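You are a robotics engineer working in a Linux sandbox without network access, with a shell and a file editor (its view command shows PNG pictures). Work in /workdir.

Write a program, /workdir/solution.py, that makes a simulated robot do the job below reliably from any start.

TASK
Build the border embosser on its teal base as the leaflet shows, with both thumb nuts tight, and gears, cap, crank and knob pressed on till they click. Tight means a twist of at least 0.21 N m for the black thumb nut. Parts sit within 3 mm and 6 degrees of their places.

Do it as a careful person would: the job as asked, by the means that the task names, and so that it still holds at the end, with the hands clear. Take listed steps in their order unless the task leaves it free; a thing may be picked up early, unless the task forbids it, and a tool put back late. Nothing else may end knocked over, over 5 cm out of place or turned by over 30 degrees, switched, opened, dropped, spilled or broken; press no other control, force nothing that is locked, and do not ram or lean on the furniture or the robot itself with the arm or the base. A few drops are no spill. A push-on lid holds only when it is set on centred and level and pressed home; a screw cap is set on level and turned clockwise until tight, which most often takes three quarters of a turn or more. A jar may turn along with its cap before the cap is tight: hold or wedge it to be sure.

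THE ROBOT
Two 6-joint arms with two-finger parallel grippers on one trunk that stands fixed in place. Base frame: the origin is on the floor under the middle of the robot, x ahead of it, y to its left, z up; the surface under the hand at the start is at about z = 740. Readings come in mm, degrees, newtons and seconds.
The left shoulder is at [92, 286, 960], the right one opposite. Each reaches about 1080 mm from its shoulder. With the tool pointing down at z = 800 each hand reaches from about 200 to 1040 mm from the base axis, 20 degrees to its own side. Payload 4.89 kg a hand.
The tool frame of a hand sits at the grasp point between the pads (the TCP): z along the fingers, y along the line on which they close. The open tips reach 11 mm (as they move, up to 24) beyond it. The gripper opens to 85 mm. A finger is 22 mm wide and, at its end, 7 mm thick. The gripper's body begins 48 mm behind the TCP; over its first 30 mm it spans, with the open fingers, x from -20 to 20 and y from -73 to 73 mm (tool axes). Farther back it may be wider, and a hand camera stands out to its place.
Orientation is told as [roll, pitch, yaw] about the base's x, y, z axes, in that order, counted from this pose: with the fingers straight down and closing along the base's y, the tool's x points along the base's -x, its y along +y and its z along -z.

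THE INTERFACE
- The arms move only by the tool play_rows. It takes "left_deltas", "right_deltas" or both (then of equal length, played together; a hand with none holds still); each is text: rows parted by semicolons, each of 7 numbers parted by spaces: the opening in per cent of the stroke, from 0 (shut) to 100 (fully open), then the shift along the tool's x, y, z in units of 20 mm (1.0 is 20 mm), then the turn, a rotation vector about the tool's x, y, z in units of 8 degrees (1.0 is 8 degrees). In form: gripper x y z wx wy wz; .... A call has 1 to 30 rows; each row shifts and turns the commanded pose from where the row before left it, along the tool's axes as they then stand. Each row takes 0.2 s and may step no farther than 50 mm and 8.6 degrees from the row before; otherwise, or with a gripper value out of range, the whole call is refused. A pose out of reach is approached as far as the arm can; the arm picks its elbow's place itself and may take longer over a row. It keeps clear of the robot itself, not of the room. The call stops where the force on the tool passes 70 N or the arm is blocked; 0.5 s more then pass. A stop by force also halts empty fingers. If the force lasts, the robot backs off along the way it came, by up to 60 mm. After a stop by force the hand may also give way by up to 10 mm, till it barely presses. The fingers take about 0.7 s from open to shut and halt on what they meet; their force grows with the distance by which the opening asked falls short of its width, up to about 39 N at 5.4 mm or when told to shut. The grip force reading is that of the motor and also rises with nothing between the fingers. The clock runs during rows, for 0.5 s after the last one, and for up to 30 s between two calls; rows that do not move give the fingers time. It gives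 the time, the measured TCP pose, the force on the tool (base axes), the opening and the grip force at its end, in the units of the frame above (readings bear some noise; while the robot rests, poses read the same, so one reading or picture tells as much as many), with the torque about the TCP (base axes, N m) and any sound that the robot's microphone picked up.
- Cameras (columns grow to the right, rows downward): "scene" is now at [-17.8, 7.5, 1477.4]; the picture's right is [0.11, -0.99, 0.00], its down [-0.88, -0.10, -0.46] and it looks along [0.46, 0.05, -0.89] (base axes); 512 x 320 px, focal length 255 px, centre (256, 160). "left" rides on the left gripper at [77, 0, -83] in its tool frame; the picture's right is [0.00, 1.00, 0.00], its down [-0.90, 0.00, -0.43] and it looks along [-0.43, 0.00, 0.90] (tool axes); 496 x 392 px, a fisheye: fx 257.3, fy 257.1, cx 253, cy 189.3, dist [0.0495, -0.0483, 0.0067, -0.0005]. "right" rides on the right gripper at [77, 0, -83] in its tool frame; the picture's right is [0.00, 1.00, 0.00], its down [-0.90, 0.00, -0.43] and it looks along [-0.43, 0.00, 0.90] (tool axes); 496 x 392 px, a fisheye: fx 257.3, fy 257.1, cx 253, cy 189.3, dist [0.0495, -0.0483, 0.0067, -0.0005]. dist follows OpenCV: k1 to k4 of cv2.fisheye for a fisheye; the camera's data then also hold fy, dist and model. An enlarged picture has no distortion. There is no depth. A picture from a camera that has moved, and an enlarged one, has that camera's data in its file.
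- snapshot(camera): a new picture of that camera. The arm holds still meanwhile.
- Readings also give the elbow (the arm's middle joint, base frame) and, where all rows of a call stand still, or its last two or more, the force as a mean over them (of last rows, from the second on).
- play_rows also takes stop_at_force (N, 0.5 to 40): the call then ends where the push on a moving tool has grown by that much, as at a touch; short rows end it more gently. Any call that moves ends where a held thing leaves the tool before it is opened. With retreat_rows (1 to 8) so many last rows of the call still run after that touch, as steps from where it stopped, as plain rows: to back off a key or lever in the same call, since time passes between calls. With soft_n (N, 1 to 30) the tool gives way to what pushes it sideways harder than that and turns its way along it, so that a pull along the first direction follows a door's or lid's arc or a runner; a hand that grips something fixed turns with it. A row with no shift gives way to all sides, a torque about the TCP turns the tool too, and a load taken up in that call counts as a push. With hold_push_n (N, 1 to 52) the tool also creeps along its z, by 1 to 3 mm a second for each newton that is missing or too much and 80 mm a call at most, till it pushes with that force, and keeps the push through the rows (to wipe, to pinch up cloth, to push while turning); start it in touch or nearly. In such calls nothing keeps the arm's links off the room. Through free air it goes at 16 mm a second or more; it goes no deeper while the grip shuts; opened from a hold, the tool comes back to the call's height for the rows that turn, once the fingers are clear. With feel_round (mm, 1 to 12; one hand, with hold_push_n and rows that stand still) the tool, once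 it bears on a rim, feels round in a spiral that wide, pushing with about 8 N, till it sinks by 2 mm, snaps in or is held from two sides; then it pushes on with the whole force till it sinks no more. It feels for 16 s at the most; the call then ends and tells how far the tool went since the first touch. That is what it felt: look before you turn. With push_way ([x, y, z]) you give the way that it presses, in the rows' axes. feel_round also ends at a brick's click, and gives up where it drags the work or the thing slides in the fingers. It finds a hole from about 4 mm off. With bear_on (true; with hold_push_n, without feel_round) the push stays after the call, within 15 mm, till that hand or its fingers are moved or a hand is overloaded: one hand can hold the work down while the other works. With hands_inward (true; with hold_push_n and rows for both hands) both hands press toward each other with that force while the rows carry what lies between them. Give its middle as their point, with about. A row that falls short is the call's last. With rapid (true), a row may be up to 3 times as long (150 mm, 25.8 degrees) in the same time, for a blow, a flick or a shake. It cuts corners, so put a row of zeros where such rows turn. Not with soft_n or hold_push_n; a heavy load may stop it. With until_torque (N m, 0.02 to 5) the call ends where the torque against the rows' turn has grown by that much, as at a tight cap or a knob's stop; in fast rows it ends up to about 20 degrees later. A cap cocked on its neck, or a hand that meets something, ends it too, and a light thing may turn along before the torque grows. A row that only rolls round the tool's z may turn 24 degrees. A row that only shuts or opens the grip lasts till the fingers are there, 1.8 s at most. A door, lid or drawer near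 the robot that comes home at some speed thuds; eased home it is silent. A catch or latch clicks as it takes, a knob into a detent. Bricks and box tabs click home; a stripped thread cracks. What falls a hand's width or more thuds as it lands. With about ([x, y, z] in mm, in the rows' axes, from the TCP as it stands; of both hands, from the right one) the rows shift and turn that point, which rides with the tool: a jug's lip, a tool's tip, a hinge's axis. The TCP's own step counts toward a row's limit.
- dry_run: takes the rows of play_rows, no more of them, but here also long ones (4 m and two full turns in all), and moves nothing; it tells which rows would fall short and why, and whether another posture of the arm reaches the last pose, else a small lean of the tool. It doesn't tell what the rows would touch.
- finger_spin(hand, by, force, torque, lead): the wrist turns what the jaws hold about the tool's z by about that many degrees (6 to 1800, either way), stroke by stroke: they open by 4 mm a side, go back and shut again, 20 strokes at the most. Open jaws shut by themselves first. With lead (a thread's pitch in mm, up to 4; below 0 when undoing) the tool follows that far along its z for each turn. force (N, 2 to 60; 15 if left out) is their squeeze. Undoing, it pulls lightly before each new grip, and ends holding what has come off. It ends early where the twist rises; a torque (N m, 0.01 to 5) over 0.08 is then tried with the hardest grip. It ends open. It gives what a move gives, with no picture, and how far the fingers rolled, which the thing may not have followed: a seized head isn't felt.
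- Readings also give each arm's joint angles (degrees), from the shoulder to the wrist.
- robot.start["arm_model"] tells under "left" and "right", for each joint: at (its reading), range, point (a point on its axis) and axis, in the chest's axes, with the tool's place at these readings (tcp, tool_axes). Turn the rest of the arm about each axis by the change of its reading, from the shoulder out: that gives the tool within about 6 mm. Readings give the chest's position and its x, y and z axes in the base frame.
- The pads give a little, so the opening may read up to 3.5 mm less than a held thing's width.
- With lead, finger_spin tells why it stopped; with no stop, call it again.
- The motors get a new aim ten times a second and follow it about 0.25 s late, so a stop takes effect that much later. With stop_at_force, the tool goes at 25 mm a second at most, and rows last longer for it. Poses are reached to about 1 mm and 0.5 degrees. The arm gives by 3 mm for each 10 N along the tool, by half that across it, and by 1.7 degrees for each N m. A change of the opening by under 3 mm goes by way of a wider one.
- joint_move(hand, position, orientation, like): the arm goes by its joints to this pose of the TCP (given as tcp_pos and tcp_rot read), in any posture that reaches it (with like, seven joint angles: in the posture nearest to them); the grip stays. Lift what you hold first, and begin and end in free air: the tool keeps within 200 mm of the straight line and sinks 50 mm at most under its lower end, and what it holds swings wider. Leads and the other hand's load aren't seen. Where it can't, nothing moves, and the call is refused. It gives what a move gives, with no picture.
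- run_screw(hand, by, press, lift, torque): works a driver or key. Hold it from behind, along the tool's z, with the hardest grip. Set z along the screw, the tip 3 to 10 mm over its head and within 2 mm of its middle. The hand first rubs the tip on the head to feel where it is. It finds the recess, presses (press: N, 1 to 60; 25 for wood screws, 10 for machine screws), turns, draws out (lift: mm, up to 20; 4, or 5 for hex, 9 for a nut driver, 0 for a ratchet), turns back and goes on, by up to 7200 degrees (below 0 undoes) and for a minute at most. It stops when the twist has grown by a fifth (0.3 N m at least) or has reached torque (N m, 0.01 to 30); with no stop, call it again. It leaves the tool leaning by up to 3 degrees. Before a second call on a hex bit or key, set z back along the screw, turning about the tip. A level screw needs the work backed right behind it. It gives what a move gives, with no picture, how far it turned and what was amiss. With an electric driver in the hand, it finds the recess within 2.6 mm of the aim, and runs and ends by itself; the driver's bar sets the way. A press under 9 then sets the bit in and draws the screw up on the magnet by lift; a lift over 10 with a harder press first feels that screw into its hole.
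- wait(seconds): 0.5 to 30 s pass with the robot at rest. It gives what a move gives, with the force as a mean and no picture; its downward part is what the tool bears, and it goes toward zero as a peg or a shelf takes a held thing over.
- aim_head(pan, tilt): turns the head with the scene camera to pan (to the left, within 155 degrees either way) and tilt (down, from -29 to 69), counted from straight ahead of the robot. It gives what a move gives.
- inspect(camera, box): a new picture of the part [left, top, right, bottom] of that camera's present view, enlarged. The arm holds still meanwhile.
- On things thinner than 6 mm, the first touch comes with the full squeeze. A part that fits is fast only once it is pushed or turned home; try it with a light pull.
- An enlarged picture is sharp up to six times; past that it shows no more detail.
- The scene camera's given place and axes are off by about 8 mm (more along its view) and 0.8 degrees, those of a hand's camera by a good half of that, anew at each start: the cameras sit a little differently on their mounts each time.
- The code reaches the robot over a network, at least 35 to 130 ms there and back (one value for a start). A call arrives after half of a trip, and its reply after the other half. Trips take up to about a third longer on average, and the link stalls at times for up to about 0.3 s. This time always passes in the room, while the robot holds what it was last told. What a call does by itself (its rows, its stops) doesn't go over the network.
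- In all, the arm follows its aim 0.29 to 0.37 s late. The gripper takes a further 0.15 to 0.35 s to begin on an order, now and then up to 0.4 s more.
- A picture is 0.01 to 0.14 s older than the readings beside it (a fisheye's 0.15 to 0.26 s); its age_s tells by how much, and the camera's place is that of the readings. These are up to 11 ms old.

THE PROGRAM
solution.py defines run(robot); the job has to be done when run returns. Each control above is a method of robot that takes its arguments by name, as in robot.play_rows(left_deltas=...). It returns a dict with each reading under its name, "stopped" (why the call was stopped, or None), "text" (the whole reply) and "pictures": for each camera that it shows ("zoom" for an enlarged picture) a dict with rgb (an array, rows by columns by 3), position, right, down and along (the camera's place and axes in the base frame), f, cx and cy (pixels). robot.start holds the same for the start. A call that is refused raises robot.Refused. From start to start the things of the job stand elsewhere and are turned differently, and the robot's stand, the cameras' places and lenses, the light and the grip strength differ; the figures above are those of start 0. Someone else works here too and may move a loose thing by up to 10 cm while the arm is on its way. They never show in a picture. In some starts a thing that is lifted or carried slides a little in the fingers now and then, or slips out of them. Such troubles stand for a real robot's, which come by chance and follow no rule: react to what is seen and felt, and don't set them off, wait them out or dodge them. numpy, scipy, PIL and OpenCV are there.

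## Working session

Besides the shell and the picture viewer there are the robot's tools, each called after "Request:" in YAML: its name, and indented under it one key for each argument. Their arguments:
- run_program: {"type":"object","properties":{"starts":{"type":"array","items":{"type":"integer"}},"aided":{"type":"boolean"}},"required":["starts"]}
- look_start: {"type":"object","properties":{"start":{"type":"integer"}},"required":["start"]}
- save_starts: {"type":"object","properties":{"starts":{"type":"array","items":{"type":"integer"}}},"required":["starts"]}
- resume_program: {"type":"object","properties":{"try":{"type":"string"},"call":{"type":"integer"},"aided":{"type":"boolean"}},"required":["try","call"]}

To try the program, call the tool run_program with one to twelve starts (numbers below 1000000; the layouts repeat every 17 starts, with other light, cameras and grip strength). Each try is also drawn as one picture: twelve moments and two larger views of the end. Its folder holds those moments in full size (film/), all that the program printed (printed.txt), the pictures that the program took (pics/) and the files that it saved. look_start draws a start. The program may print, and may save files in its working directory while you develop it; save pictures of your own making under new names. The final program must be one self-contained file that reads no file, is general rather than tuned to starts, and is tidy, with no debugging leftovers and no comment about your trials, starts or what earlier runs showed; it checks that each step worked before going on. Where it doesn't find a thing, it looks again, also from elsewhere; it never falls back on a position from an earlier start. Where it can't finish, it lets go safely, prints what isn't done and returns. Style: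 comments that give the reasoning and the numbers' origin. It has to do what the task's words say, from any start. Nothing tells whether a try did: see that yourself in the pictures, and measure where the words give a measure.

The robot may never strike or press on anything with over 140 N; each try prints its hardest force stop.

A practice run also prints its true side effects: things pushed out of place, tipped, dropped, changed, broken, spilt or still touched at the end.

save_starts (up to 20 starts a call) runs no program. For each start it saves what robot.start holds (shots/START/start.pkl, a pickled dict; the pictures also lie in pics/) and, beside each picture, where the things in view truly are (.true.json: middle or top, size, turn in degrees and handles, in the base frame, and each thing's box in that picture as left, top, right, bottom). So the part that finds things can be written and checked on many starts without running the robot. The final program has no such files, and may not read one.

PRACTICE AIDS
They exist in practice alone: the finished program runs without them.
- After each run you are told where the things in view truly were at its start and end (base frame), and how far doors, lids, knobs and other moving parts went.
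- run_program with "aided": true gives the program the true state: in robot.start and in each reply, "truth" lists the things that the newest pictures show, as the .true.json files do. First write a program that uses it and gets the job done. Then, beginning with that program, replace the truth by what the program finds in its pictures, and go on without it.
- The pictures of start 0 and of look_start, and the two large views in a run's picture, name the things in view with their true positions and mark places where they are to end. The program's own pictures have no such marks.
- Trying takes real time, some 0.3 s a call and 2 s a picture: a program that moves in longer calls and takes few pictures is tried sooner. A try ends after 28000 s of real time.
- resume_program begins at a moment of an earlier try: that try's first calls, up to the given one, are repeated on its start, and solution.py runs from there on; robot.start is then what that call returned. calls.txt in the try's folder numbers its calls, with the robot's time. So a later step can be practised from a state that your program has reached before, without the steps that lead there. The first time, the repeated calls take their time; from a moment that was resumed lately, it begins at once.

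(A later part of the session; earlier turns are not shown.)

```bash
cd /workdir && grep -h "spun" runs/027_start117/printed.txt | cut -c1-400 | head -4; cat src/40_arm.py src/50_moves.py
```

```text
 1684 k109   spun [  0.4   70.78 128.  ] fingers rolled: 1050.0 | strokes: 7
 1766 k109   spun [ -0.1   69.98 125.2 ] fingers rolled: 900.0 | strokes: 6
 1810 k109   spun [  0.1   70.18 125.4 ] fingers rolled: 252.0 | strokes: 4 | stopped: the twist at the wrist rose to the torque asked for
 2021 k122   spun [  0.33 -69.72 123.9 ] fingers rolled: 1050.0 | strokes: 7
# ---------------------------------------------------------------------------------------------
# The arms
# ---------------------------------------------------------------------------------------------

DOWN = np.diag([-1.0, 1.0, -1.0])  # the tool's axes at roll, pitch and yaw 0
STROKE = 85.0
LINK_BALLS = 25  # so many of the balls that cover an arm lie behind its hand
CAMERA = Pose(turn(-25.56 * Y) @ turn(90 * Z), (77, 0, -83))  # as given, in the tool's frame
PLATE = Shape([box(-135, 145, -550, 550, -215, -178)], step=300)  # bears the arms; from the chest


def tool_axes(yaw, pitch=0.0, roll=0.0):
    return Rotation.from_euler("xyz", [roll, pitch, yaw], degrees=True).as_matrix() @ DOWN


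def tool_yaw(tool):
    return Rotation.from_matrix(tool.R @ DOWN).as_euler("xyz", degrees=True)[2]


def tip_depth(width):
    """How far the tips reach beyond the TCP: they swing on 57 mm links, 11 mm when open."""
    return 24.2 - 57.15 + np.sqrt(57.15 ** 2 - (width / 2 - 6) ** 2)


def finger_bodies(tool, width):
    """The fingers, as far as they can block the hand camera's view."""
    tip, solids = tip_depth(width), []
    for side in (1, -1):
        for x, inner, outer, z0, z1 in ((11.5, -0.2, 7.5, -38, 0.3), (9, 0, 14, -38, -6),
                                        (20, -1, 34, -75, -37)):
            y0, y1 = sorted(side * (width / 2 + y) for y in (inner, outer))
            solids.append(box(-x, x, y0, y1, tip + z0, tip + z1, outline=False))
    return [Body(Shape(solids), tool)]


def hand_balls(width, fine):
    """Balls (x, y, z, radius) in the tool's frame that cover the gripper at this opening."""
    tip, half = tip_depth(width), width / 2
    balls = [(0, 0, z, 39) for z in (-125, -150, -175)]
    balls += [(-42, 0, -94, 22), (-42, 0, -110, 22), (81, 0, -99, 23), (52, 0, -113, 10)]
    balls += [(0, y, z, 24) for y, z in ((0, -70), (20, -85), (-20, -85))]
    elbow = np.array([66 + 0.11 * width, -68 - 0.0025 * width ** 2])
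    for side in (1, -1):
        knuckle = np.array([half + 16, tip - 52])
        for share in (0, 0.33, 0.66, 1):
            y, z = knuckle + share * (elbow - (10, 0) - knuckle)
            balls += [(x, side * y, z, 13) for x in (-8, 8)]
        balls += [(x, side * (half + 6), tip - 46, 8) for x in (-9, 9)]
        if not fine:
            # The fingers may shut before they set off, so the room between them counts as well.
            balls += [(x, side * (half + 6), tip - z, 9) for x in (-4, 4) for z in (6, 18, 30)]
            balls += [(0, side * y, tip_depth(2 * y) - 10, 12) for y in np.arange(7, half, 14)]
            continue
        for y in (1.5, 5.5):
            rim = [(x, 1.5) for x in (-7, -3.5, 0, 3.5, 7)] + [(x, 2.6) for x in (-8.9, 8.9)]
            rim += [(x, z) for x in (-9.5, 9.5) for z in (5, 9, 13, 18, 23, 29, 35)]
            balls += [(x, side * (half + y), tip - z, 1.5) for x, z in rim]
        balls += [(x, side * (half + 3.5), tip - z, 3.5) for x in (-4, 4) for z in (6, 12, 19, 26, 33)]
        balls += [(x, side * (half + 10), tip - z, 3.7) for x in (-4.5, 0, 4.5)
                  for z in (10, 15, 21, 27, 34)]
    return np.array(balls, float)


def clearance(points, radii, bodies, enough=30.0):
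    """For each row of balls, the least gap to any of the bodies, counted up to enough."""
    rows, flat = len(points), points.reshape(-1, 3)
    radii = np.broadcast_to(radii, points.shape[:2]).ravel()
    gaps = np.full(len(flat), enough)
    low, high = flat.min(0), flat.max(0)
    for body in bodies:
        corners = body.pose(body.shape.hull)
        lo, hi = corners.min(0) - enough, corners.max(0) + enough
        if (lo > high + radii.max()).any() or (hi < low - radii.max()).any():
            continue
        near = np.flatnonzero((np.maximum(lo - flat, flat - hi).max(1) < radii))
        if len(near):
            gap = body.shape.distance(body.pose.local(flat[near])) - radii[near]
            gaps[near] = np.minimum(gaps[near], gap)
    return gaps.reshape(rows, -1).min(1)


def stacked(poses):
    return np.array([p.R for p in poses]), np.array([p.t for p in poses])


def placed(poses, points):
    R, t = stacked(poses)
    return np.einsum("nij,mj->nmi", R, points) + t[:, None]


def blend(a, b, step, angle, long_way=False):
    """Poses from a (left out) to b. Roll, pitch and yaw change evenly, so that the tool never
    tilts farther than at either end."""
    start, end = (Rotation.from_matrix(p.R @ DOWN).as_euler("xyz", degrees=True) for p in (a, b))
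    change = wrap(end - start)
    if long_way:
        change[2] -= 360 * np.sign(change[2])
    n = max(1, int(np.ceil(max(np.linalg.norm(b.t - a.t) / step, abs(change).sum() / angle))))
    shares = np.arange(1, n + 1)[:, None] / n
    turns = Rotation.from_euler("xyz", start + shares * change, degrees=True).as_matrix() @ DOWN
    return [Pose(R, t) for R, t in zip(turns, a.t + shares * (b.t - a.t))]


class Arm:
    # Links, from the robot's arm model: upper arm, forearm, the wrist's offset to the side,
    # its second link, and from there to the TCP.
    UPPER, FORE, SIDE, WRIST, TOOL = 425.0, 392.2, 134.0, 100.0, 242.0

    def __init__(self, robot, side):
        self.robot, self.side, self.sign = robot, side, 1 if side == "left" else -1
        self.reply = robot.start
        self.chest = np.array(robot.start["chest position"])
        self.root = self.chest + robot.start["arm_model"][side]["point"][0]
        self.other = None
        self.aim = None  # the commanded place of the TCP, if it is known
        self.opening = STROKE
        self.load = None  # the part in the hand, in the tool's frame
        self.grasp = None  # how it was meant to be held
        self.misses = []  # the tool's poses that it has failed in, each with what a new try costs
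        self.clicked = False
        self.kit = Pose()  # the kit's frame in this arm's readings
        self.lean = np.eye(3)  # the readings' error in orientation
        self.mount = np.zeros(6)  # the error of the camera's mount: shift and turn
        self.bias = np.zeros(3)  # the TCP as it reads, less where the camera's data put it
        self.gain = np.ones(3)  # takes out the camera's colour cast

    def reading(self, name):
        return np.array(self.reply[f"{self.side}_{name}"], float)

    @property
    def raw_pose(self):
        roll, pitch, yaw = self.reading("tcp_rot")
        return Pose(tool_axes(yaw, pitch, roll), self.reading("tcp_pos"))

    @property
    def pose(self):
        raw = self.raw_pose
        return self.kit.inverse() @ Pose(self.lean @ raw.R, raw.t)

    @property
    def aimed_at(self):
        """Where the next rows count from. The hand stops at random some 0.5 mm from its aim, so
        the aim is kept track of, and drawn only part of the way to where the hand is."""
        at = self.pose.t
        if self.aim is None or np.linalg.norm(self.aim - at) > 3:
            return at
        return at + 0.7 * (self.aim - at)

    @property
    def home(self):
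        """Where it waits while the other arm works: high above its own side. The forearm
        stands 130 mm farther out than the hand, and has to keep off the wall."""
        x, y, z = self.kit.local(self.root + (390, self.sign * 20, 200))
        return Pose(self.kit.R.T @ DOWN, (x, max(y, TABLE[2] + 180), z))

    @property
    def width(self):
        return float(self.reading("width"))

    @property
    def force(self):
        return self.reading("contact_force") @ self.kit.R

    def posture(self, poses):
        """For each tool pose: whether the arm takes it well within its joints' ranges, the
        wrist's roll, and balls that cover the links."""
        R, t = stacked(poses)
        root, z = self.kit.local(self.root), R[:, :, 2]
        wrist = t - self.TOOL * z - root
        far = np.maximum(np.hypot(wrist[:, 0], wrist[:, 1]), self.SIDE + 1)
        swing = np.arctan2(wrist[:, 1], wrist[:, 0]) + self.sign * np.arcsin(self.SIDE / far)
        out = np.stack([np.cos(swing), np.sin(swing), 0 * swing], 1)
        across = np.cross(Z, out)
        link = np.cross(z, across)
        bend = np.linalg.norm(link, axis=1)
        link = unit(link)
        end = wrist - self.WRIST * link
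        r, h = (end * out).sum(1), end[:, 2]
        cosine = (r * r + h * h - self.UPPER ** 2 - self.FORE ** 2) / (2 * self.UPPER * self.FORE)
        fold = np.arccos(np.clip(cosine, -1, 1))
        lift = np.arctan2(r, h) - np.arctan2(self.FORE * np.sin(fold),
                                             self.UPPER + self.FORE * cosine)
        pitch = np.degrees(lift + fold + np.arctan2(link[:, 2], (link * out).sum(1)))
        roll = np.degrees(np.arctan2((R[:, :, 0] * np.cross(z, link)).sum(1),
                                     -(R[:, :, 0] * link).sum(1)))
        # The ranges of the arm model, less a margin; near bend 0 the wrist would whirl round.
        fine = ((np.degrees(fold) > 15) & (np.degrees(fold) < 157) & (np.degrees(lift) > -85)
                & (pitch > -55) & (pitch < 260) & (abs(roll) < 168) & (bend > 0.4) & (r > 60))
        elbow = self.UPPER * (np.sin(lift)[:, None] * out + np.cos(lift)[:, None] * Z)
        inward = -self.sign * across
        first = end - (self.SIDE - 7) * inward
        balls = [(0 * out, 70), (70 * inward, 65), (elbow + 20 * inward, 60)]
        balls += [(s * elbow + 138 * inward, 60 + 6 * abs(2 * s - 1)) for s in np.linspace(0, 1, 7)]
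        balls += [(elbow + 7 * inward + s * (first - elbow - 7 * inward), 48)
                  for s in np.linspace(0, 1, 8)]
        balls += [(first + 60 * inward, 46), (end, 46), (end - 20 * link, 44),
                  (wrist - 50 * link, 44), (wrist, 46), (wrist - 20 * z, 44), (wrist + 40 * z, 41)]
        return (fine, roll, np.stack([b[0] for b in balls], 1) + root,
                np.array([b[1] for b in balls], float))

    def balls(self, poses, width, fine=False):
        """Whether each pose is in reach, the wrist's roll, and balls for the links and hand."""
        ok, roll, links, radii = self.posture(poses)
        hand = hand_balls(width, fine)
        return (ok, roll, np.concatenate([links, placed(poses, hand[:, :3])], 1),
                np.concatenate([radii, hand[:, 3]]))

    def reachable(self, poses, width=STROKE):
        """For each pose: whether it is in reach and clear of the walls and of the robot itself, the
        wrist's roll, and the gap to the robot itself. The robot keeps 20 mm off its own body; the
        balls are true to about 5 mm."""
        ok, roll, points, radii = self.balls(poses, width)
        _, _, others, other_radii = self.other.balls([self.other.home], STROKE)
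        pillar = self.kit.local(self.chest + [(-70, 0, z) for z in range(-180, 600, 60)])
        others = np.concatenate([others[0], pillar])
        other_radii = np.concatenate([other_radii, np.full(len(pillar), 75)])
        squares = (points ** 2).sum(2)[..., None] - 2 * points @ others.T + (others ** 2).sum(1)
        # The first ten balls are the shoulder and the upper arm; the wrist begins at the 20th.
        own = np.linalg.norm(points[:, 20:, None] - points[:, None, :10], axis=3)
        plate = Body(PLATE, self.kit.inverse() @ Pose(t=self.chest))
        gap = np.min([(np.sqrt(np.maximum(squares, 0)) - radii[:, None] - other_radii).min((1, 2)),
                      (own - radii[20:, None] - radii[:10]).min((1, 2)),
                      clearance(points[:, 10:], radii[10:], [plate], 40) - 7], 0)
        # The table stands in a corner, with walls along its right and its far edge.
        x, y, z = np.moveaxis(points, -1, 0)
        room = np.min([y - TABLE[2], TABLE[1] - x, np.maximum(SHELF_X - x, SHELF_Z - z)], 0)
        return ok & (gap > 18) & ((room - radii).min(1) > 15), roll, gap

    def missed(self, pose, stopped=None):
        """A pose that has failed is tried last; one in which a link met something, never."""
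        self.misses.append((pose, np.inf if stopped and "blocked" in stopped else 2.0))

    def listen(self, reply):
        """A part snaps as it goes home, and pops as it comes off. Any reply may tell of it."""
        for line in reply["text"].splitlines():
            if line.startswith("heard"):
                self.clicked = "pop" not in line and (self.clicked or "snap" in line or "click" in line)
                note("    ", line, "pictures" in reply and "zoom" in reply["pictures"])
        return reply

    def call(self, control, **arguments):
        try:
            reply = getattr(self.robot, control)(**arguments)
        except self.robot.Refused as refusal:
            raise Trouble(f"{control} was refused: {refusal}") from None
        self.reply = self.other.reply = self.listen(reply)
        self.aim = None
        return reply

    def rows(self, path):
        """The argument that takes the hand through these poses."""
        grip = 100 * np.clip(self.opening / STROKE, 0, 1)
        steps = [a.inverse() @ b for a, b in zip([Pose(self.pose.R, self.aimed_at), *path], path)]
        rows = [(grip, *step.t / 20, *turn_vector(step.R) / 8) for step in steps]
        return {f"{self.side}_deltas": "; ".join(" ".join(f"{v:.5f}" for v in r) for r in rows)}

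    def would_follow(self, path):
        """Asks the robot itself. Its dry run takes 30 rows, but they may be long."""
        try:
            reply = self.robot.dry_run(**self.rows(path[::-1][::len(path) // 30 + 1][::-1]))
        except self.robot.Refused:
            return False
        note("  dry run:", reply["text"][:230]) if "fall short" in reply["text"] else None
        return "fall short" not in self.listen(reply)["text"]

    def play(self, path, opening=None, rest=0, **options):
        """Plays the poses as rows, then rest rows that stand still. Gives why it stopped."""
        if opening is not None:
            self.opening = opening
        aim = path[-1].t if path else self.aim
        path = [*path, *[path[-1] if path else Pose(self.pose.R, self.aimed_at)] * rest]
        for first in range(0, len(path), 30):
            if first and np.linalg.norm(self.pose.t - path[first - 1].t) > 10:
                return "it fell short"
            stopped = self.call("play_rows", **self.rows(path[first:first + 30]), **options)["stopped"]
            if stopped:
                return stopped
        if not options.keys() & {"hold_push_n", "soft_n"}:
            self.aim = aim
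        return None

    def line(self, goal, opening=None, rest=0, step=45, **options):
        return self.play(blend(self.pose, goal, step, 8.4), opening, rest, **options)

    def push(self, force, path=(), **options):
        """Presses straight down with this force, while the hand stands or follows the path."""
< truncated lines 291-309 >
... raw.R @ CAMERA.t + self.bias
        return self.kit.inverse() @ Pose(axes, tcp + tool @ (CAMERA.t + self.mount[:3]))

    def aimed(self, target, R, distance, off_axis=(0, 0)):
        """The tool's pose from which the camera sees target at these angles right and down."""
        way = CAMERA.R @ unit([*np.tan(np.radians(off_axis)), 1])
        return Pose(R, target - R @ (CAMERA.t + self.mount[:3] + distance * way))

    def look(self, target, size):
        """An enlarged picture, about size mm wide at the target."""
        lens = self.robot.start["pictures"][self.side]
        x, y, z = (self.pose @ CAMERA.shifted(self.mount[:3])).local(target)
        off = np.arctan2(np.hypot(x, y), z)
        middle = (lens["cx"], lens["cy"]) + lens["f"] * off * unit([x, y])
        limit = np.array(lens["rgb"].shape[1::-1])
        half = np.clip(lens["f"] * np.arctan(size / 2 / np.linalg.norm([x, y, z])), 30, 150)
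        middle = np.clip(middle, 40, limit - 40)
        lo, hi = np.maximum(middle - half, 0), np.minimum(middle + half, limit)
        reply = self.robot.inspect(camera=self.side, box=[*map(float, lo), *map(float, hi)])
        picture, raw = self.listen(reply)["pictures"]["zoom"], self.raw_pose
        view = View(picture, self.camera_pose(picture, raw), self.gain,
                    finger_bodies(self.pose, self.width))
        view.picture, view.raw, view.side, view.width = picture, raw, self.side, self.width
        return view


# ---------------------------------------------------------------------------------------------
# Getting about
# ---------------------------------------------------------------------------------------------

def gaps_along(arm, poses, width, bodies, load=None, fine=False, enough=30.0):
    """The least gap at each pose between the bodies and the arm with its load."""
    _, _, points, radii = arm.balls(poses, width, fine)
    # The robot feels nothing with its links, and their housings bulge beyond the balls.
    radii[:LINK_BALLS] += 25
    if load:
        # Leave room below the load, in case it slides down in the fingers.
        skin = placed(poses, load.pose(load.shape.skin))
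        points = np.concatenate([points, skin, skin - 10 * Z], 1)
        radii = np.concatenate([radii, np.zeros(2 * skin.shape[1])])
    return clearance(points, radii, bodies, enough)


def routes(arm, goal):
    """Places to go by: none, else over the top, else the open room above the arm's own side."""
    def raised(pose, z):
        return pose.shifted(max(z - pose.t[2], 0) * Z)

    def upright(pose, z):
        return Pose(tool_axes(tool_yaw(pose)), raised(pose, z).t)

    start = arm.pose
    yield []
    for z in (100, 130, 165, 210, 270, 350):
        yield [raised(start, z), raised(goal, z)]
    for x, y, z in ((-70, 90, 270), (-60, 250, 300), (-150, 0, 300), (30, 330, 380)):
        hub = Pose(DOWN, (x, arm.sign * y, z))
        yield [hub]
        yield [raised(start, z), hub, raised(goal, z)]
        yield [raised(start, z - 80), upright(start, z), hub, upright(goal, z), raised(goal, z - 80)]


def random_routes(arm, goal, leg):
    """Grows two trees of clear legs from both ends by random steps, and yields where they might
    be joined."""
    random = np.random.default_rng(len(arm.misses))
    trees = [[arm.pose]], [[goal]]
    for k in range(500):
        aim = Pose(tool_axes(random.uniform(-180, 180), *random.uniform(-25, 25, 2)),
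                   random.uniform((-220, -350, 100), (100, 350, 400)))
        way = min(trees[k % 2], key=lambda way: remoteness(way[-1], aim))
        way = way + blend(way[-1], aim, random.uniform(30, 120), 40)[:1]
        if leg(*way[-2:]) is not None:
            trees[k % 2].append(way)
            rest = min(trees[1 - k % 2], key=lambda other: remoteness(other[-1], way[-1]))
            if leg(way[-1], rest[-1]) is not None:
                yield (rest + way[::-1] if k % 2 else way + rest[::-1])[1:-1]


def remoteness(a, b):
    """A turn by one degree counts as about one millimetre."""
    return np.linalg.norm(a.t - b.t) + 40 * np.linalg.norm(a.R - b.R)


def clear_paths(arm, goal, bodies, thorough=False):
    """Yields ways that keep 18 mm off things and 28 mm off the robot itself. Near their ends they
    may be as tight as these are."""
    ends, width = (arm.pose, goal), arm.width
    gaps, own_gaps = gaps_along(arm, ends, width, bodies, arm.load), arm.reachable(ends, width)[2]

    def leg(a, b):
        if remoteness(a, b) < 1e-3:
            return []
        for long_way in (False, True):
            dense = blend(a, b, 15, 8.4, long_way)
            ok, roll, own = arm.reachable([a] + dense, width)
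            # A hand that stands somewhere awkward has to get out of there.
            if remoteness(a, ends[0]) < 1e-3:
                ok[:np.argmax(ok)] = ok.any()
            if not ok.all() or abs(np.diff(roll)).max() > 60:
                continue
            away = np.linalg.norm(stacked(dense)[1][:, None] - stacked(ends)[1], axis=2)
            needed = np.minimum((gaps - 1 + 0.05 * away).min(1), 18)
            if ((own[1:] >= np.minimum((own_gaps - 2 + 0.02 * away).min(1), 28)).all()
                    and (gaps_along(arm, dense, width, bodies, arm.load) >= needed).all()):
                return blend(a, b, 45, 8.4, long_way)
        return None

    for route in itertools.chain(routes(arm, goal), random_routes(arm, goal, leg) if thorough else []):
        stops, path = [ends[0], *route, goal], []
        for poses in map(leg, stops, stops[1:]):
            if poses is None:
                break
            path += poses
        else:
            yield path


def has_way(arm, goal, bodies):
    return next(clear_paths(arm, goal, bodies), None) is not None


def travel(arm, goal, bodies, opening=None, rest=3):
    """Goes there by a clear way, with the fingers at the narrower of their two openings. Three
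    rows of rest let the arm stand still for a picture."""
    if opening is not None and opening < arm.opening:
        arm.set_fingers(opening)
    paths = itertools.islice(clear_paths(arm, goal, bodies, True), 30)
    start, path = arm.pose, next((path for path in paths if not path or arm.would_follow(path)), None)
    stopped = "it has no clear way" if path is None else arm.play(path, rest=rest)
    if stopped or np.linalg.norm(arm.pose.t - goal.t) > 10:
        if path and stopped and ("blocked" in stopped or "force" in stopped):
            # It has met something unknown; the way it came is the only one known to be free.
            reached = np.argmin([remoteness(pose, arm.pose) for pose in path])
            for pose in [start, *path[:reached]][::-1][:3]:
                arm.line(pose)
        if not (stopped and "left the tool" in stopped):
            arm.missed(goal, stopped)
        raise Trouble(f"the {arm.side} hand did not get there: {stopped or 'it fell short'}")
    if opening is not None and opening > arm.opening:
        arm.set_fingers(opening)


def park(arm, bodies):
    if np.linalg.norm(arm.pose.t - arm.home.t) > 20:
        travel(arm, arm.home, bodies, rest=0)


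def head_view(robot, picture, frame=None):
    pose = Pose(given_axes(picture), picture["position"])
    return View(picture, frame.inverse() @ pose if frame else pose)


def locate_kit(robot, arms):
    """Finds the kit roughly with the head camera; looks round if it is not in sight."""
    picture = robot.start["pictures"]["scene"]
    for pan, tilt in ((0, 55), (25, 50), (-25, 50), (0, 40), (None, None)):
        # The table's top is at about z = 740, and the arms reach from 200 to 1040 mm ahead.
        kit, match = find_base(head_view(robot, picture), np.array([600, 0, 740 + BASE_TOP]),
                               560, 5, range(-180, 180, 4))
        if match > 0.45:
            for arm in arms:
                arm.kit = kit
            return
        if pan is None:
            raise Trouble("the teal base is not in sight")
        arms[0].call("aim_head", pan=pan, tilt=tilt)
        picture = robot.snapshot(camera="scene")["pictures"]["scene"]


# Before the parts are found, keep above the tallest one, a roller that stands on the board.
UNKNOWN_PARTS = Body(Shape([box(*TABLE, 0, 124)], step=100))


def match_marks(view):
    """Moves the view's camera till the base's marks fit. Gives their edges, if most are found."""
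    points, tangents = BASE_MARKS
    hidden = view.blockers[0].hides(view.eye, points)
    shifts = square_of_shifts(50, 2)
    shift = shifts[edge_support(view, points[~hidden], tangents[~hidden], shifts, 4.0).sum(1).argmax()]
    view.pose = view.pose.shifted(view.pose.R[:, :2] @ -shift * view.pixel_size(BASE_TOP * Z))
    for reach in (10, 7, 5, 3, 2):
        found, normals, contrast = view.find_edges(points, tangents, reach)
        contrast[hidden] = 0
        step = pose_step([(view, reach, points, found, normals, contrast)], BASE_TOP * Z,
                         springs([20] * 3, [5] * 3))
        view.pose = step.inverse() @ view.pose
    miss = abs(((view.project(points) - found) * normals).sum(1))
    use = (miss < 1) & (contrast > 4)
    return (points[use], found[use], normals[use]) if use.mean() > 0.6 else None


def base_shift(views, bodies):
    """How the base has slid and turned. No motion is told unless most of its marks are found."""
    shift, fitting = Pose(), []
    for reach in (12, 10, 7, 5, 3, 2) if views else ():
        points, tangents = shift(BASE_MARKS[0]), BASE_MARKS[1] @ shift.R.T
        sightings, fitting = [], []
        for view in views:
            seen = unhidden(view, points + Z, view.blockers + [b for b in bodies if b not in LEVELS])
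            found, normals, contrast = view.find_edges(points[seen], tangents[seen], reach)
            sightings.append((view, reach, points[seen], found, normals, contrast))
            miss = ((view.project(points[seen]) - found) * normals).sum(1)
            fitting += list((abs(miss) < 1.5) & (contrast > 4))
        shift = pose_step(sightings, BASE_TOP * Z, springs((5, 5, 1e-3), (1e-3, 1e-3, 3))) @ shift
    note("  marks", sum(fitting), len(fitting))
    return shift if sum(fitting) > max(0.6 * len(fitting), 40) else Pose()


def solve_calibration(arm, shots):
    """Sets the arm's kit frame and errors to what fits all shots. Gives the typical miss (px)."""
    arm.bias = np.mean([v.raw.t + v.raw.R @ CAMERA.t - v.picture["position"] for v, _ in shots], 0)
    # The unknowns and their spreads: the kit's place and yaw, the readings' lean, the mount.
    prior = np.r_[arm.kit.t, arm.kit.yaw, np.zeros(9)]
    spread = np.array([20, 20, 10, 3, 0.15, 0.15, 0.15, 5, 5, 6, 0.5, 0.5, 0.5])

    def errors(x):
        arm.kit, arm.lean, arm.mount = Pose(turn(x[3] * Z), x[:3]), turn(x[4:7]), x[7:]
        rows = [(x - prior) / spread]
        for view, (points, found, normals) in shots:
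            view.pose = arm.camera_pose(view.picture, view.raw)
            # The points of one view share its pose's noise, so each counts for little.
            rows.append(0.5 * ((view.project(points) - found) * normals).sum(1))
        return np.concatenate(rows)

    fit = least_squares(errors, prior, loss="soft_l1", f_scale=0.5, x_scale=spread)
    return np.median(abs(errors(fit.x)[len(prior):])) / 0.5


def colour_gain(views):
    """The factors that give the board round the base the colour WOOD."""
    wood = []
    for view in views:
        spots = view.on_level(view.grid(4), BOARD_TOP)
        wood.append(view.rgb[::4, ::4][within(spots, BOARD, 8) & ~within(spots, (-170, 75, -115, 115))])
    return WOOD / np.median(np.concatenate(wood), 0)


def calibrate(arm):
    """Finds the kit's frame and the errors of the arm's camera from views of the base's top.
    The views differ in turn, tilt, distance and place in the picture, for each of these tells
    one pair of errors apart. Where one is out of reach, the tool leans farther forward."""
    bodies = FIXTURES + [UNKNOWN_PARTS]
    middle, inward, shots = np.array([-6, 0, BASE_TOP]), -arm.sign, []
    for yaw, pitch, distance, off_axis in (
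            (0, 15, 380, (0, -10)), (0, 0, 400, (30 * inward, -10)), (0, -25, 285, (0, -8)),
            (0, 0, 400, (-30 * inward, -10)), (85 * inward, 0, 245, (0, -10)),
            (150 * inward, 10, 300, (0, -8)), (-80 * inward, 0, 300, (0, -15))):
        for forward, share in ((0, 1), (10, 0.9), (20, 0.9), (30, 0.9), (40, 0.9)):
            goal = arm.aimed(middle, turn(-forward * Y) @ tool_axes(yaw, pitch),
                             max(share * distance, 245), off_axis)
            if has_way(arm, goal, bodies):
                break
        else:
            continue
        travel(arm, goal, bodies, opening=STROKE)
        view = arm.look(middle, 215 if shots else 330)
        if not shots:
            shift, match = find_base(view, middle, 200, 2, range(-6, 7, 2))
            if match < 0.4:
                continue
            view.pose = shift.inverse() @ view.pose
        edges = match_marks(view)
        if edges:
            shots.append((view, edges))
            miss = solve_calibration(arm, shots)
    # A good calibration fits to 0.2 px.
    turns = [wrap(view.raw.yaw - shots[0][0].raw.yaw) for view, _ in shots]
    if len(shots) < 4 or miss > 0.5 or np.ptp(turns) < 70:
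        raise Trouble(f"the {arm.side} camera could not be calibrated on the base")
    arm.gain = colour_gain([view for view, _ in shots])
    note("calibrated", arm.side, len(shots), miss, arm.kit.t, turn_vector(arm.lean), arm.mount)


def go_and_look(arm, target, size, distance, yaw, bodies, asides):
    """A picture of the target with the hand turned to about this yaw, from one of these angles
    aside (0 is from straight above). Gives None if the arm has no such view."""
    for forward, by, farther, aside in itertools.product(
            (0, 20, -20), (0, 60, -60, 120, -120), (1, 1.3), asides):
        R = turn(forward * Y) @ tool_axes(yaw + by, 10)
        goal = arm.aimed(target, R, distance * farther, (aside, 0 if aside else -15))
        eye, top = goal(CAMERA.t), (target + 8 * Z)[None]
        if (arm.reachable([goal])[0][0] and gaps_along(arm, [goal], STROKE, bodies)[0] > 15
                and all(remoteness(goal, miss) > 40 for miss, _ in arm.misses)
                and not any(b.hides(eye, top)[0] and b.shape.distance(b.pose.local(top))[0] > 10
                            for b in bodies)
                and has_way(arm, goal, bodies)):
            travel(arm, goal, bodies, opening=STROKE)
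            return arm.look(target, size)
    return None


def view_pair(arm, target, size, distance, yaw, bodies):
    """Pictures from above and from aside, which together tell heights and tilts."""
    views = [go_and_look(arm, target, size, distance, yaw, bodies, asides)
             for asides in ((0,), (28 * arm.sign, -28 * arm.sign))]
    return [view for view in views if view]
```

```bash
cd /workdir && cat src/70_bench.py src/65_seats.py
```

```text
# ---------------------------------------------------------------------------------------------
# Keeping track of the parts
# ---------------------------------------------------------------------------------------------

# Patches of 265 mm that cover the board and the table round it, and then the rest of the table.
NEAR_PATCHES = [(-135, 110), (65, 110), (65, 330), (-135, 330)]
FAR_PATCHES = [(-135, 540), (65, 540), (230, 540), (230, 330)]


class Bench:
    """The two arms and what is known of the parts."""

    def __init__(self, robot):
        self.robot = robot
        self.arms = left, right = Arm(robot, "left"), Arm(robot, "right")
        left.other, right.other = right, left
        self.loose = []
        self.built = {}

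    def bodies(self, *without):
        return FIXTURES + [p for p in self.loose + list(self.built.values()) if p not in without]

    @property
    def needed(self):
        return Counter(seat.kind for seat in SEATS if seat not in self.built)

    def arms_for(self, spot):
        return sorted(self.arms, key=lambda arm: -arm.sign * spot[1])

    def use(self, arm):
        park(arm.other, self.bodies())

    def update(self, views, leading, doubted=None):
        """Brings the list of loose parts into line with new pictures."""
        known, guesses = [], []
        for part in self.loose:
            others = self.bodies(part)
            if part is doubted or any(share_in_sight(v, part, others[1:]) > 0.7 for v in leading):
                refit = fit_loose(part, views, others)
                (known if convincing(refit, 0.7) and part is not doubted else guesses).append(refit)
            else:
                known.append(part)
        found = known + find_parts(self.needed, leading, views, known + list(self.built.values()), guesses)
        # The base's holes and marks can pass for parts, so only a missing part can be there.
        missing = self.needed - Counter(p.kind for p in found if not within(p.centre, BASE))
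        found = [p for p in found if p.kind in missing or not within(p.centre, BASE)]
        # So can shadows, so a faint find goes where enough of its kind are seen far better.
        self.loose = [p for p in found if p.sharp > 0.6 or self.needed[p.kind] > sum(
            q.kind is p.kind and q.sharp > p.sharp + 0.15 for q in found)]
        keep("update", views, None, self, leading, doubted)

    def patch_views(self, arm, patches, yaw=0):
        bodies = self.bodies() + [UNKNOWN_PARTS]
        park(arm.other, bodies)
        return [view_pair(arm, np.array([x, arm.sign * y, 15.0]), 265, 420, yaw, bodies)
                for x, y in patches]

    def take_in(self, pairs):
        self.update([view for pair in pairs for view in pair], [pair[0] for pair in pairs if pair])

    def get_bearings(self):
        locate_kit(self.robot, self.arms)
        pairs = []
        for arm in self.arms:
            park(arm.other, FIXTURES + [UNKNOWN_PARTS])
            calibrate(arm)
            pairs += self.patch_views(arm, NEAR_PATCHES)
        # The bridge has its own rests on the board; the pictures tell whether it is there.
        self.loose = [Part(BRIDGE, BRIDGE_START)]
        self.take_in(pairs)
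        note("survey", sorted(Counter(p.kind.name for p in self.loose).items()))

    def views_of(self, spot, size, distance, bodies, first=None, yaw=0):
        """It takes two views to tell heights; if one arm cannot get both, the other helps."""
        views = []
        for arm in [first, first.other] if first else self.arms_for(spot):
            if len(views) < 2:
                self.use(arm)
                views += view_pair(arm, spot, size, distance, yaw, bodies)
        return views

    def look_at(self, spot, size, distance, bodies, doubted=None, first=None, yaw=0):
        views = self.views_of(spot, size, distance, bodies, first, yaw)
        if views:
            self.update(views, views[:1], doubted)

    def look_round(self, spot):
        """Looks for what was moved from here or fell here."""
        note("look round", spot)
        spot = np.array([np.clip(spot[0], -160, 75), spot[1], 15.0])
        self.look_at(spot, 300, 430, self.bodies() + [UNKNOWN_PARTS])

    def check_base(self):
        """The base stands loose on the board. If it has been pushed, the kit's frame goes along."""
        views = self.views_of(BASE_TOP * Z, 215, 330, self.bodies() + [UNKNOWN_PARTS])
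        shift = base_shift(views, self.bodies())
        note("base", shift.t, shift.yaw)
        keep("base", views, None, self)
        if np.linalg.norm(shift.t) + abs(shift.yaw) > 1.3:
            for arm in self.arms:
                arm.kit = arm.kit @ shift
            for part in self.loose:
                part.pose = shift.inverse() @ part.pose

    def examine(self, part, arm=None, yaw=0):
        """Looks at a part closely. Gives it as it is then seen, or None if it is not there."""
        for by in (0, 120):
            self.look_at(part.centre, 2 * part.shape.reach + 80, 260, self.bodies(), part, arm, yaw + by)
            near = [p for p in self.loose if np.linalg.norm(p.centre - part.centre) < 30]
            note("examined", part.kind.name, part.centre, round(part.pose.tilt), [(p.kind.name, p.centre - part.centre, round(p.pose.tilt), round(float(p.sharp), 2), round(float(p.coloured), 2)) for p in near])
            same = [p for p in near if p.kind is part.kind]
            if same:
                return min(same, key=lambda p: np.linalg.norm(p.centre - part.centre))
        self.look_round(part.centre)
        return None

    def searches(self):
        """Ever wider searches; yields after each."""
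        yield
        surplus = Counter(part.kind for part in self.loose) - self.needed
        for part in sorted(self.loose, key=lambda part: part.sharp):
            if part in self.loose and (part.kind in surplus or 0 < part.sharp < 0.6):
                self.examine(part)
                yield
        for patches, yaw in ((NEAR_PATCHES, 50), (FAR_PATCHES, 0), (NEAR_PATCHES, -50)):
            for arm in self.arms:
                self.take_in(self.patch_views(arm, patches, yaw))
                yield

    def find(self, kind):
        for _ in self.searches():
            parts = [part for part in self.loose if part.kind is kind]
            if parts:
                return parts
        raise NotFound(f"no {kind.name} is to be seen")

    # -----------------------------------------------------------------------------------------
    # Handling
    # -----------------------------------------------------------------------------------------

    def plan_aside(self, parts, rests):
        """The best plan to lay one of the parts on a free spot, as nearly upright as can be."""
        for rest in rests:
            plans = [plan_move(arm, part, grasps(part.kind), rest_poses(
                part.kind, rest, free_spots(arm, part.centre, self.bodies(part))), self.bodies(part))
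                     for part in parts for arm in self.arms]
            if any(plans):
                return min(filter(None, plans), key=lambda plan: plan.cost)
        return None

    def plan_for(self, seat, parts, choosy=False):
        """The best plan to take one of the parts straight to the seat, else to a better place.
        An awkward straight plan gives way to an easy detour: to any if choosy, else only to one
        that stands the part up."""
        plans = [plan_move(arm, part, seat.grasps, seat.ends(), self.bodies(part), seat.entry + 6)
                 for part in parts for arm in self.arms]
        if not any(plans):
            return self.plan_aside(parts, seat.kind.rests)
        plan = min(filter(None, plans), key=lambda plan: plan.cost - 2 * plan.part.sharp)
        plan.direct = True
        rests = [R for R in seat.kind.rests if choosy or R[2, 2] > plan.part.pose.axis[2] + 0.2]
        detour = plan.cost > 5.5 and self.plan_aside(parts, rests)
        return detour if detour and detour.cost + 2 < plan.cost else plan

    def grip(self, plan):
        arm, grasp, part = plan.arm, plan.grasp, plan.part
        self.use(arm)
        travel(arm, backed(plan.start @ grasp.tool, HOVER), self.bodies(),
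               opening=min(grasp.width + 2 * plan.play, STROKE))
        # A last look, from where the errors of the camera's mount matter least.
        view = arm.look(part.centre, 2 * part.shape.reach + 40)
        seen = fit(part, [view], self.bodies(part)[1:], springs((0.8, 0.8, 0.2), (0.5, 0.5, 2)), (1.8, 1.2, 0.8, 0.6))
        note("  hover", seen.centre - part.centre, seen.sharp)
        keep("hover", [view], seen)
        if seen.sharp < 0.5 * part.sharp:
            raise Trouble(f"the {part.kind.name} is no longer where it was")
        tool = seen.pose @ part.pose.inverse() @ plan.start @ grasp.tool
        stopped = (arm.line(backed(tool, 7), step=5, stop_at_force=4)
                   or arm.line(tool, step=1.5, stop_at_force=4))
        if not stopped:
            arm.settle(tool, 1.6)
        if tool.local(arm.pose.t)[2] < -2.2 or np.linalg.norm(arm.pose.t - tool.t) > 4:
            note("  short", tool.local(arm.pose.t), stopped)
            arm.missed(tool, stopped)
            self.withdraw(arm)
            raise Trouble(f"the fingers did not get down to the {part.kind.name}")
        arm.set_fingers(0)
        note("  gripped", grasp.width, arm.width, float(arm.reading("gripper_force")), tool.local(arm.pose.t), arm.force)
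        if not width_fits(arm, grasp):
            arm.missed(tool)
            arm.set_fingers(min(max(grasp.width, arm.width) + 2 * plan.play, STROKE))
            self.withdraw(arm)
            raise Trouble(f"the fingers missed the {part.kind.name}")
        # The pads centre the part across; along them it stays where it lay.
        arm.load = Part(part.kind, grasp.tool.inverse().shifted(-tool.local(arm.pose.t) * (1, 0, 1)))
        arm.grasp = grasp
        self.loose.remove(part)

    def take(self, plan):
        """Grips the part and lifts it a little."""
        self.grip(plan)
        arm, tool = plan.arm, plan.arm.pose
        arm.line(tool.shifted(25 * Z), step=10, rest=3)
        if not width_fits(arm, plan.grasp):
            arm.missed(tool)
        self.check_load(arm)

    def check_load(self, arm, pushed=False):
        """Looks how the part sits in the fingers. Gives whether it has slid."""
        if not width_fits(arm, arm.grasp):
            raise Trouble(f"the {arm.load.kind.name} has left the grip")
        tool, load = arm.pose, arm.load
        view = arm.look(tool(load.centre) - 6 * Z, min(2 * load.shape.reach + 45, 135))
        others = self.bodies()[1:]
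        # A post or a shaft may stand right before the camera.
        edges, _ = seen_edges(view, Part(load.kind, tool @ load.pose), view.blockers)
        if unhidden(view, edges, others).sum() <= 0.5 * len(edges):
            note("  in hand hidden")
            return False
        part = find_in_hand(view, tool, tip_depth(arm.width), load, others, pushed)
        # The camera tells the slide and the swivel; across, the pads know better.
        swivel = (turn_vector(part.pose.R @ (tool @ load.pose).R.T) @ tool.R)[1]
        shift = (tool.local(part.centre) - load.centre) * (1, 0, 1)
        slid = part.sharp > 0.4 and (np.linalg.norm(shift) > 2 or abs(swivel) > 6)
        note("  in hand", "SLID" if slid else "", tool.local(part.centre) - load.centre, swivel, part.sharp, part.coloured, arm.width)
        keep("hand", [view], Part(load.kind, tool @ load.pose), self)
        if part.sharp > 0.4:
            load.pose = load.pose.turned(swivel * Y, load.centre).shifted(shift)
        return slid

    def withdraw(self, arm):
        arm.line(backed(arm.pose, 20), step=10)
        arm.line(backed(arm.pose, HOVER - 20), rest=3)

    def let_go(self, arm, play=RELEASE_PLAY):
        arm.set_fingers(min(max(arm.width, arm.grasp.width) + 2 * play, STROKE))
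        arm.load = None

    def put_aside(self, arm):
        """Lays the part in the hand on a free spot, as nearly upright as the grasp allows."""
        kind, bodies = arm.load.kind, self.bodies()
        spots = free_spots(arm, arm.pose.t, bodies)
        for _ in range(3):
            end = best_rest(arm, kind, held(arm), spots, bodies)
            if end is None:
                # No rest suits: lay it down as it hangs.
                end = resting(kind, (arm.pose @ arm.load.pose).R, spots[0], spots[0][2] + 2).pose
            note("  aside", end.t, end.tilt)
            travel(arm, (end @ held(arm).tool).shifted(30 * Z), bodies)
            if not self.check_load(arm):
                break
        return self.set_down(arm, end @ held(arm).tool)

    def set_down(self, arm, tool):
        if not arm.line(tool.shifted(3 * Z), step=4, stop_at_force=4):
            arm.line(tool.shifted(-5 * Z), step=0.7, stop_at_force=2.5)
        note("  set down", arm.pose.t - tool.t)
        part = Part(arm.load.kind, arm.pose @ arm.load.pose)
        part.sharp = 1.0
        self.loose.append(part)
        self.let_go(arm, 7)
        self.withdraw(arm)
        return part

    def nudge(self, part):
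        """Pushes a part out of a corner where the fingers cannot get round it."""
        plans = [(*plan_push(arm, part, self.bodies(part)), arm) for arm in self.arms]
        cost, start, stroke, arm = min(plans, key=lambda plan: plan[0])
        if not np.isfinite(cost):
            raise Trouble(f"the fingers have no room round the {part.kind.name}")
        note("nudge", part.kind.name, part.centre, stroke, start.t, start.tilt, cost)
        self.use(arm)
        travel(arm, backed(start, HOVER), self.bodies(), opening=0)
        arm.missed(start)
        if not arm.line(start, step=5, stop_at_force=4):
            arm.line(start.shifted(stroke), step=4, stop_at_force=8)
            note("  nudged", arm.pose.t - start.t, arm.force)
            arm.line(arm.pose.shifted(-4 * unit(stroke)))
        self.withdraw(arm)
        self.look_at(part.centre + stroke / 2, 200, 330, self.bodies() + [UNKNOWN_PARTS], part)

    def remove(self, part):
        """Lays a part that is in the way on a free spot; if it cannot be gripped, nudges it."""
        part = self.examine(part)
        plan = part and self.plan_aside([part], part.kind.rests)
        note("remove", part and part.kind.name, bool(plan))
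        if plan:
            self.take(plan)
            self.put_aside(plan.arm)
        elif part:
            self.nudge(part)

    def neighbours(self, body):
        """The loose parts within a hand's breadth, the nearest first. The bridge stays put."""
        gaps = {part: clearance(body.pose(body.shape.skin)[None], 0, [part], 90)[0]
                for part in self.loose if part is not body and part.kind is not BRIDGE}
        return sorted((part for part in gaps if gaps[part] < 90), key=gaps.get)

    def make_room(self, part):
        """Takes away a loose neighbour if that can help, else nudges the part itself."""
        near = self.neighbours(part)
        without = self.bodies(part, *near)
        if any(plan_move(arm, part, grasps(part.kind), rest_poses(
                part.kind, rest, free_spots(arm, part.centre, without)), without)
               for rest in part.kind.rests for arm in self.arms):
            for other in near:
                if self.plan_aside([other], other.kind.rests):
                    return self.remove(other)
        return self.nudge(part)

    def fetch(self, seat):
        """Takes a part in a grasp that suits the seat, and gives the arm that holds it. A part
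        that lies on its side or its head is first stood up, a quarter turn at a time."""
        laid = None
        for _ in range(12):
            # What has fallen on the base would be in the way now or later.
            strays = [part for part in self.loose if within(part.centre, BASE)]
            if any(part.kind is not seat.kind for part in strays):
                self.remove(next(part for part in strays if part.kind is not seat.kind))
                continue
            parts = strays or self.find(seat.kind)
            plan = self.plan_for(seat, parts, laid is None)
            if plan:
                part = self.examine(plan.part, plan.arm, tool_yaw(plan.start @ plan.grasp.tool))
            else:
                part = self.examine(parts[0])
            if not part:
                continue
            plan = self.plan_for(seat, [part], laid is None)
            crowd = [p for p in self.neighbours(Part(seat.kind, seat.pose)) if p is not part]
            if not plan:
                self.make_room(part)
            elif crowd and not plan.direct and laid and laid.overlaps(part) and part.pose.tilt < 25:
                # The part stands free and upright, so it is the seat that lacks room.
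                self.remove(crowd[0])
            else:
                note("plan", plan.arm.side, plan.direct, plan.grasp.width, plan.grasp.slant, plan.grasp.tool.t[2] - tip_depth(plan.grasp.width), plan.play, plan.cost)
                self.take(plan)
                if plan.direct:
                    return plan.arm
                laid = self.put_aside(plan.arm)
        raise Trouble(f"no {seat.kind.name} could be taken in a grasp that suits its seat")


def width_fits(arm, grasp):
    """The pads give, so the opening reads up to 3.5 mm less than the part's width."""
    return -3.7 < arm.width - grasp.width < 2


def held(arm):
    """The grasp as the part now sits in the fingers."""
    return Grasp(arm.load.pose.inverse(), arm.grasp.grip)


# ---------------------------------------------------------------------------------------------
# The leaflet
# ---------------------------------------------------------------------------------------------

class Seat:
    """Where a part belongs.

    gates: the heights above that place at which it has to find a hole or a rod, each with the
        kind of part that the rod belongs to if that can stand askew.
    width: of the grip by which it is put there, if that matters.
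    slant: the most that the hand may lean then.
    top: for a part that clicks: how wide the fingers are and how high above the part's underside
        they bear, if they have to press it from above.
    """

    def __init__(self, name, kind, place, gates, yaw=0, width=None, slant=0, top=None):
        self.name, self.kind, self.pose = name, kind, Pose(turn(yaw * Z), place)
        self.gates = [gate if isinstance(gate, tuple) else (gate, None) for gate in gates]
        self.entry = self.gates[0][0]
        self.width, self.slant, self.top = width, slant, top

    def ends(self, drop=1.5):
        """A little high: a part drops the last bit by itself if the fingertips land first."""
        return [pose.shifted(drop * Z) for pose in alike(self.kind, self.pose) if pose.tilt < 90]

    def holds(self, part):
        """Whether the part is seen well, and within about two thirds of the task's tolerances."""
        return part.sharp > 0.55 and np.linalg.norm(part.pose.t - self.pose.t) < 2.2 and part.pose.tilt < 4

    @property
    def grasps(self):
        return [g for g in grasps(self.kind) if g.slant <= self.slant and self.width in (None, g.width)]


# The heights follow from the parts' sizes. Holes and slots in the base are 9 deep; a spacer adds
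# 52, the bridge 10, a bush's flange 6, a gear 16 and the crank's hub 25.
BRASS_TOP, BLACK_TOP = 19 + BRASS_ROLLER.shape.height, 19 + BLACK_ROLLER.shape.height
LEFT, RIGHT = SHAFT_Y, -SHAFT_Y
SEATS = [
    Seat("left bush in the base", BUSH, (0, LEFT, 18), [9]),
    Seat("right bush in the base", BUSH, (0, RIGHT, 18), [9]),
    Seat("far guide", GUIDE, (SLOT_X, 0, 18), [9], yaw=90),
    Seat("near guide", GUIDE, (-SLOT_X, 0, 18), [9], yaw=90),
    Seat("brass roller", BRASS_ROLLER, (0, LEFT, 19), [14], slant=60),
    Seat("black roller", BLACK_ROLLER, (0, RIGHT, 19), [14], slant=60),
    Seat("left spacer", SPACER, (0, POST_Y, 27), [POST_TOP - 27]),
    Seat("right spacer", SPACER, (0, -POST_Y, 27), [POST_TOP - 27]),
    Seat("bridge", BRIDGE, (0, 0, 79),
         [(BRASS_TOP - 79, BRASS_ROLLER), (BLACK_TOP - 79, BLACK_ROLLER), POST_TOP - 79]),
    Seat("left bush in the bridge", BUSH, (0, LEFT, 80), [(BRASS_TOP - 80, BRASS_ROLLER), 9]),
    Seat("right bush in the bridge", BUSH, (0, RIGHT, 80), [(BLACK_TOP - 80, BLACK_ROLLER), 9]),
    Seat("left thumb nut", NUT, (0, POST_Y, 89), [POST_TOP - 89]),
    Seat("right thumb nut", NUT, (0, -POST_Y, 89), [POST_TOP - 89]),
    Seat("orange gear", ORANGE_GEAR, (0, LEFT, 95.5), [BRASS_TOP - 95.5], width=17.6, top=(21, 10)),
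    Seat("yellow gear", YELLOW_GEAR, (0, RIGHT, 95.5), [BLACK_TOP - 95.5], width=17.6, top=(21, 10)),
    Seat("cap", CAP, (0, RIGHT, 112.5), [BLACK_TOP - 112.5], top=(0, 12)),
    Seat("crank", CRANK, (0, LEFT, 111), [BRASS_TOP - 111], yaw=-90, width=17.7, top=(0, 25)),
    Seat("knob", KNOB, (0, LEFT - PIN_X, 136), [(16, CRANK)], top=(0, 34.6))]
```

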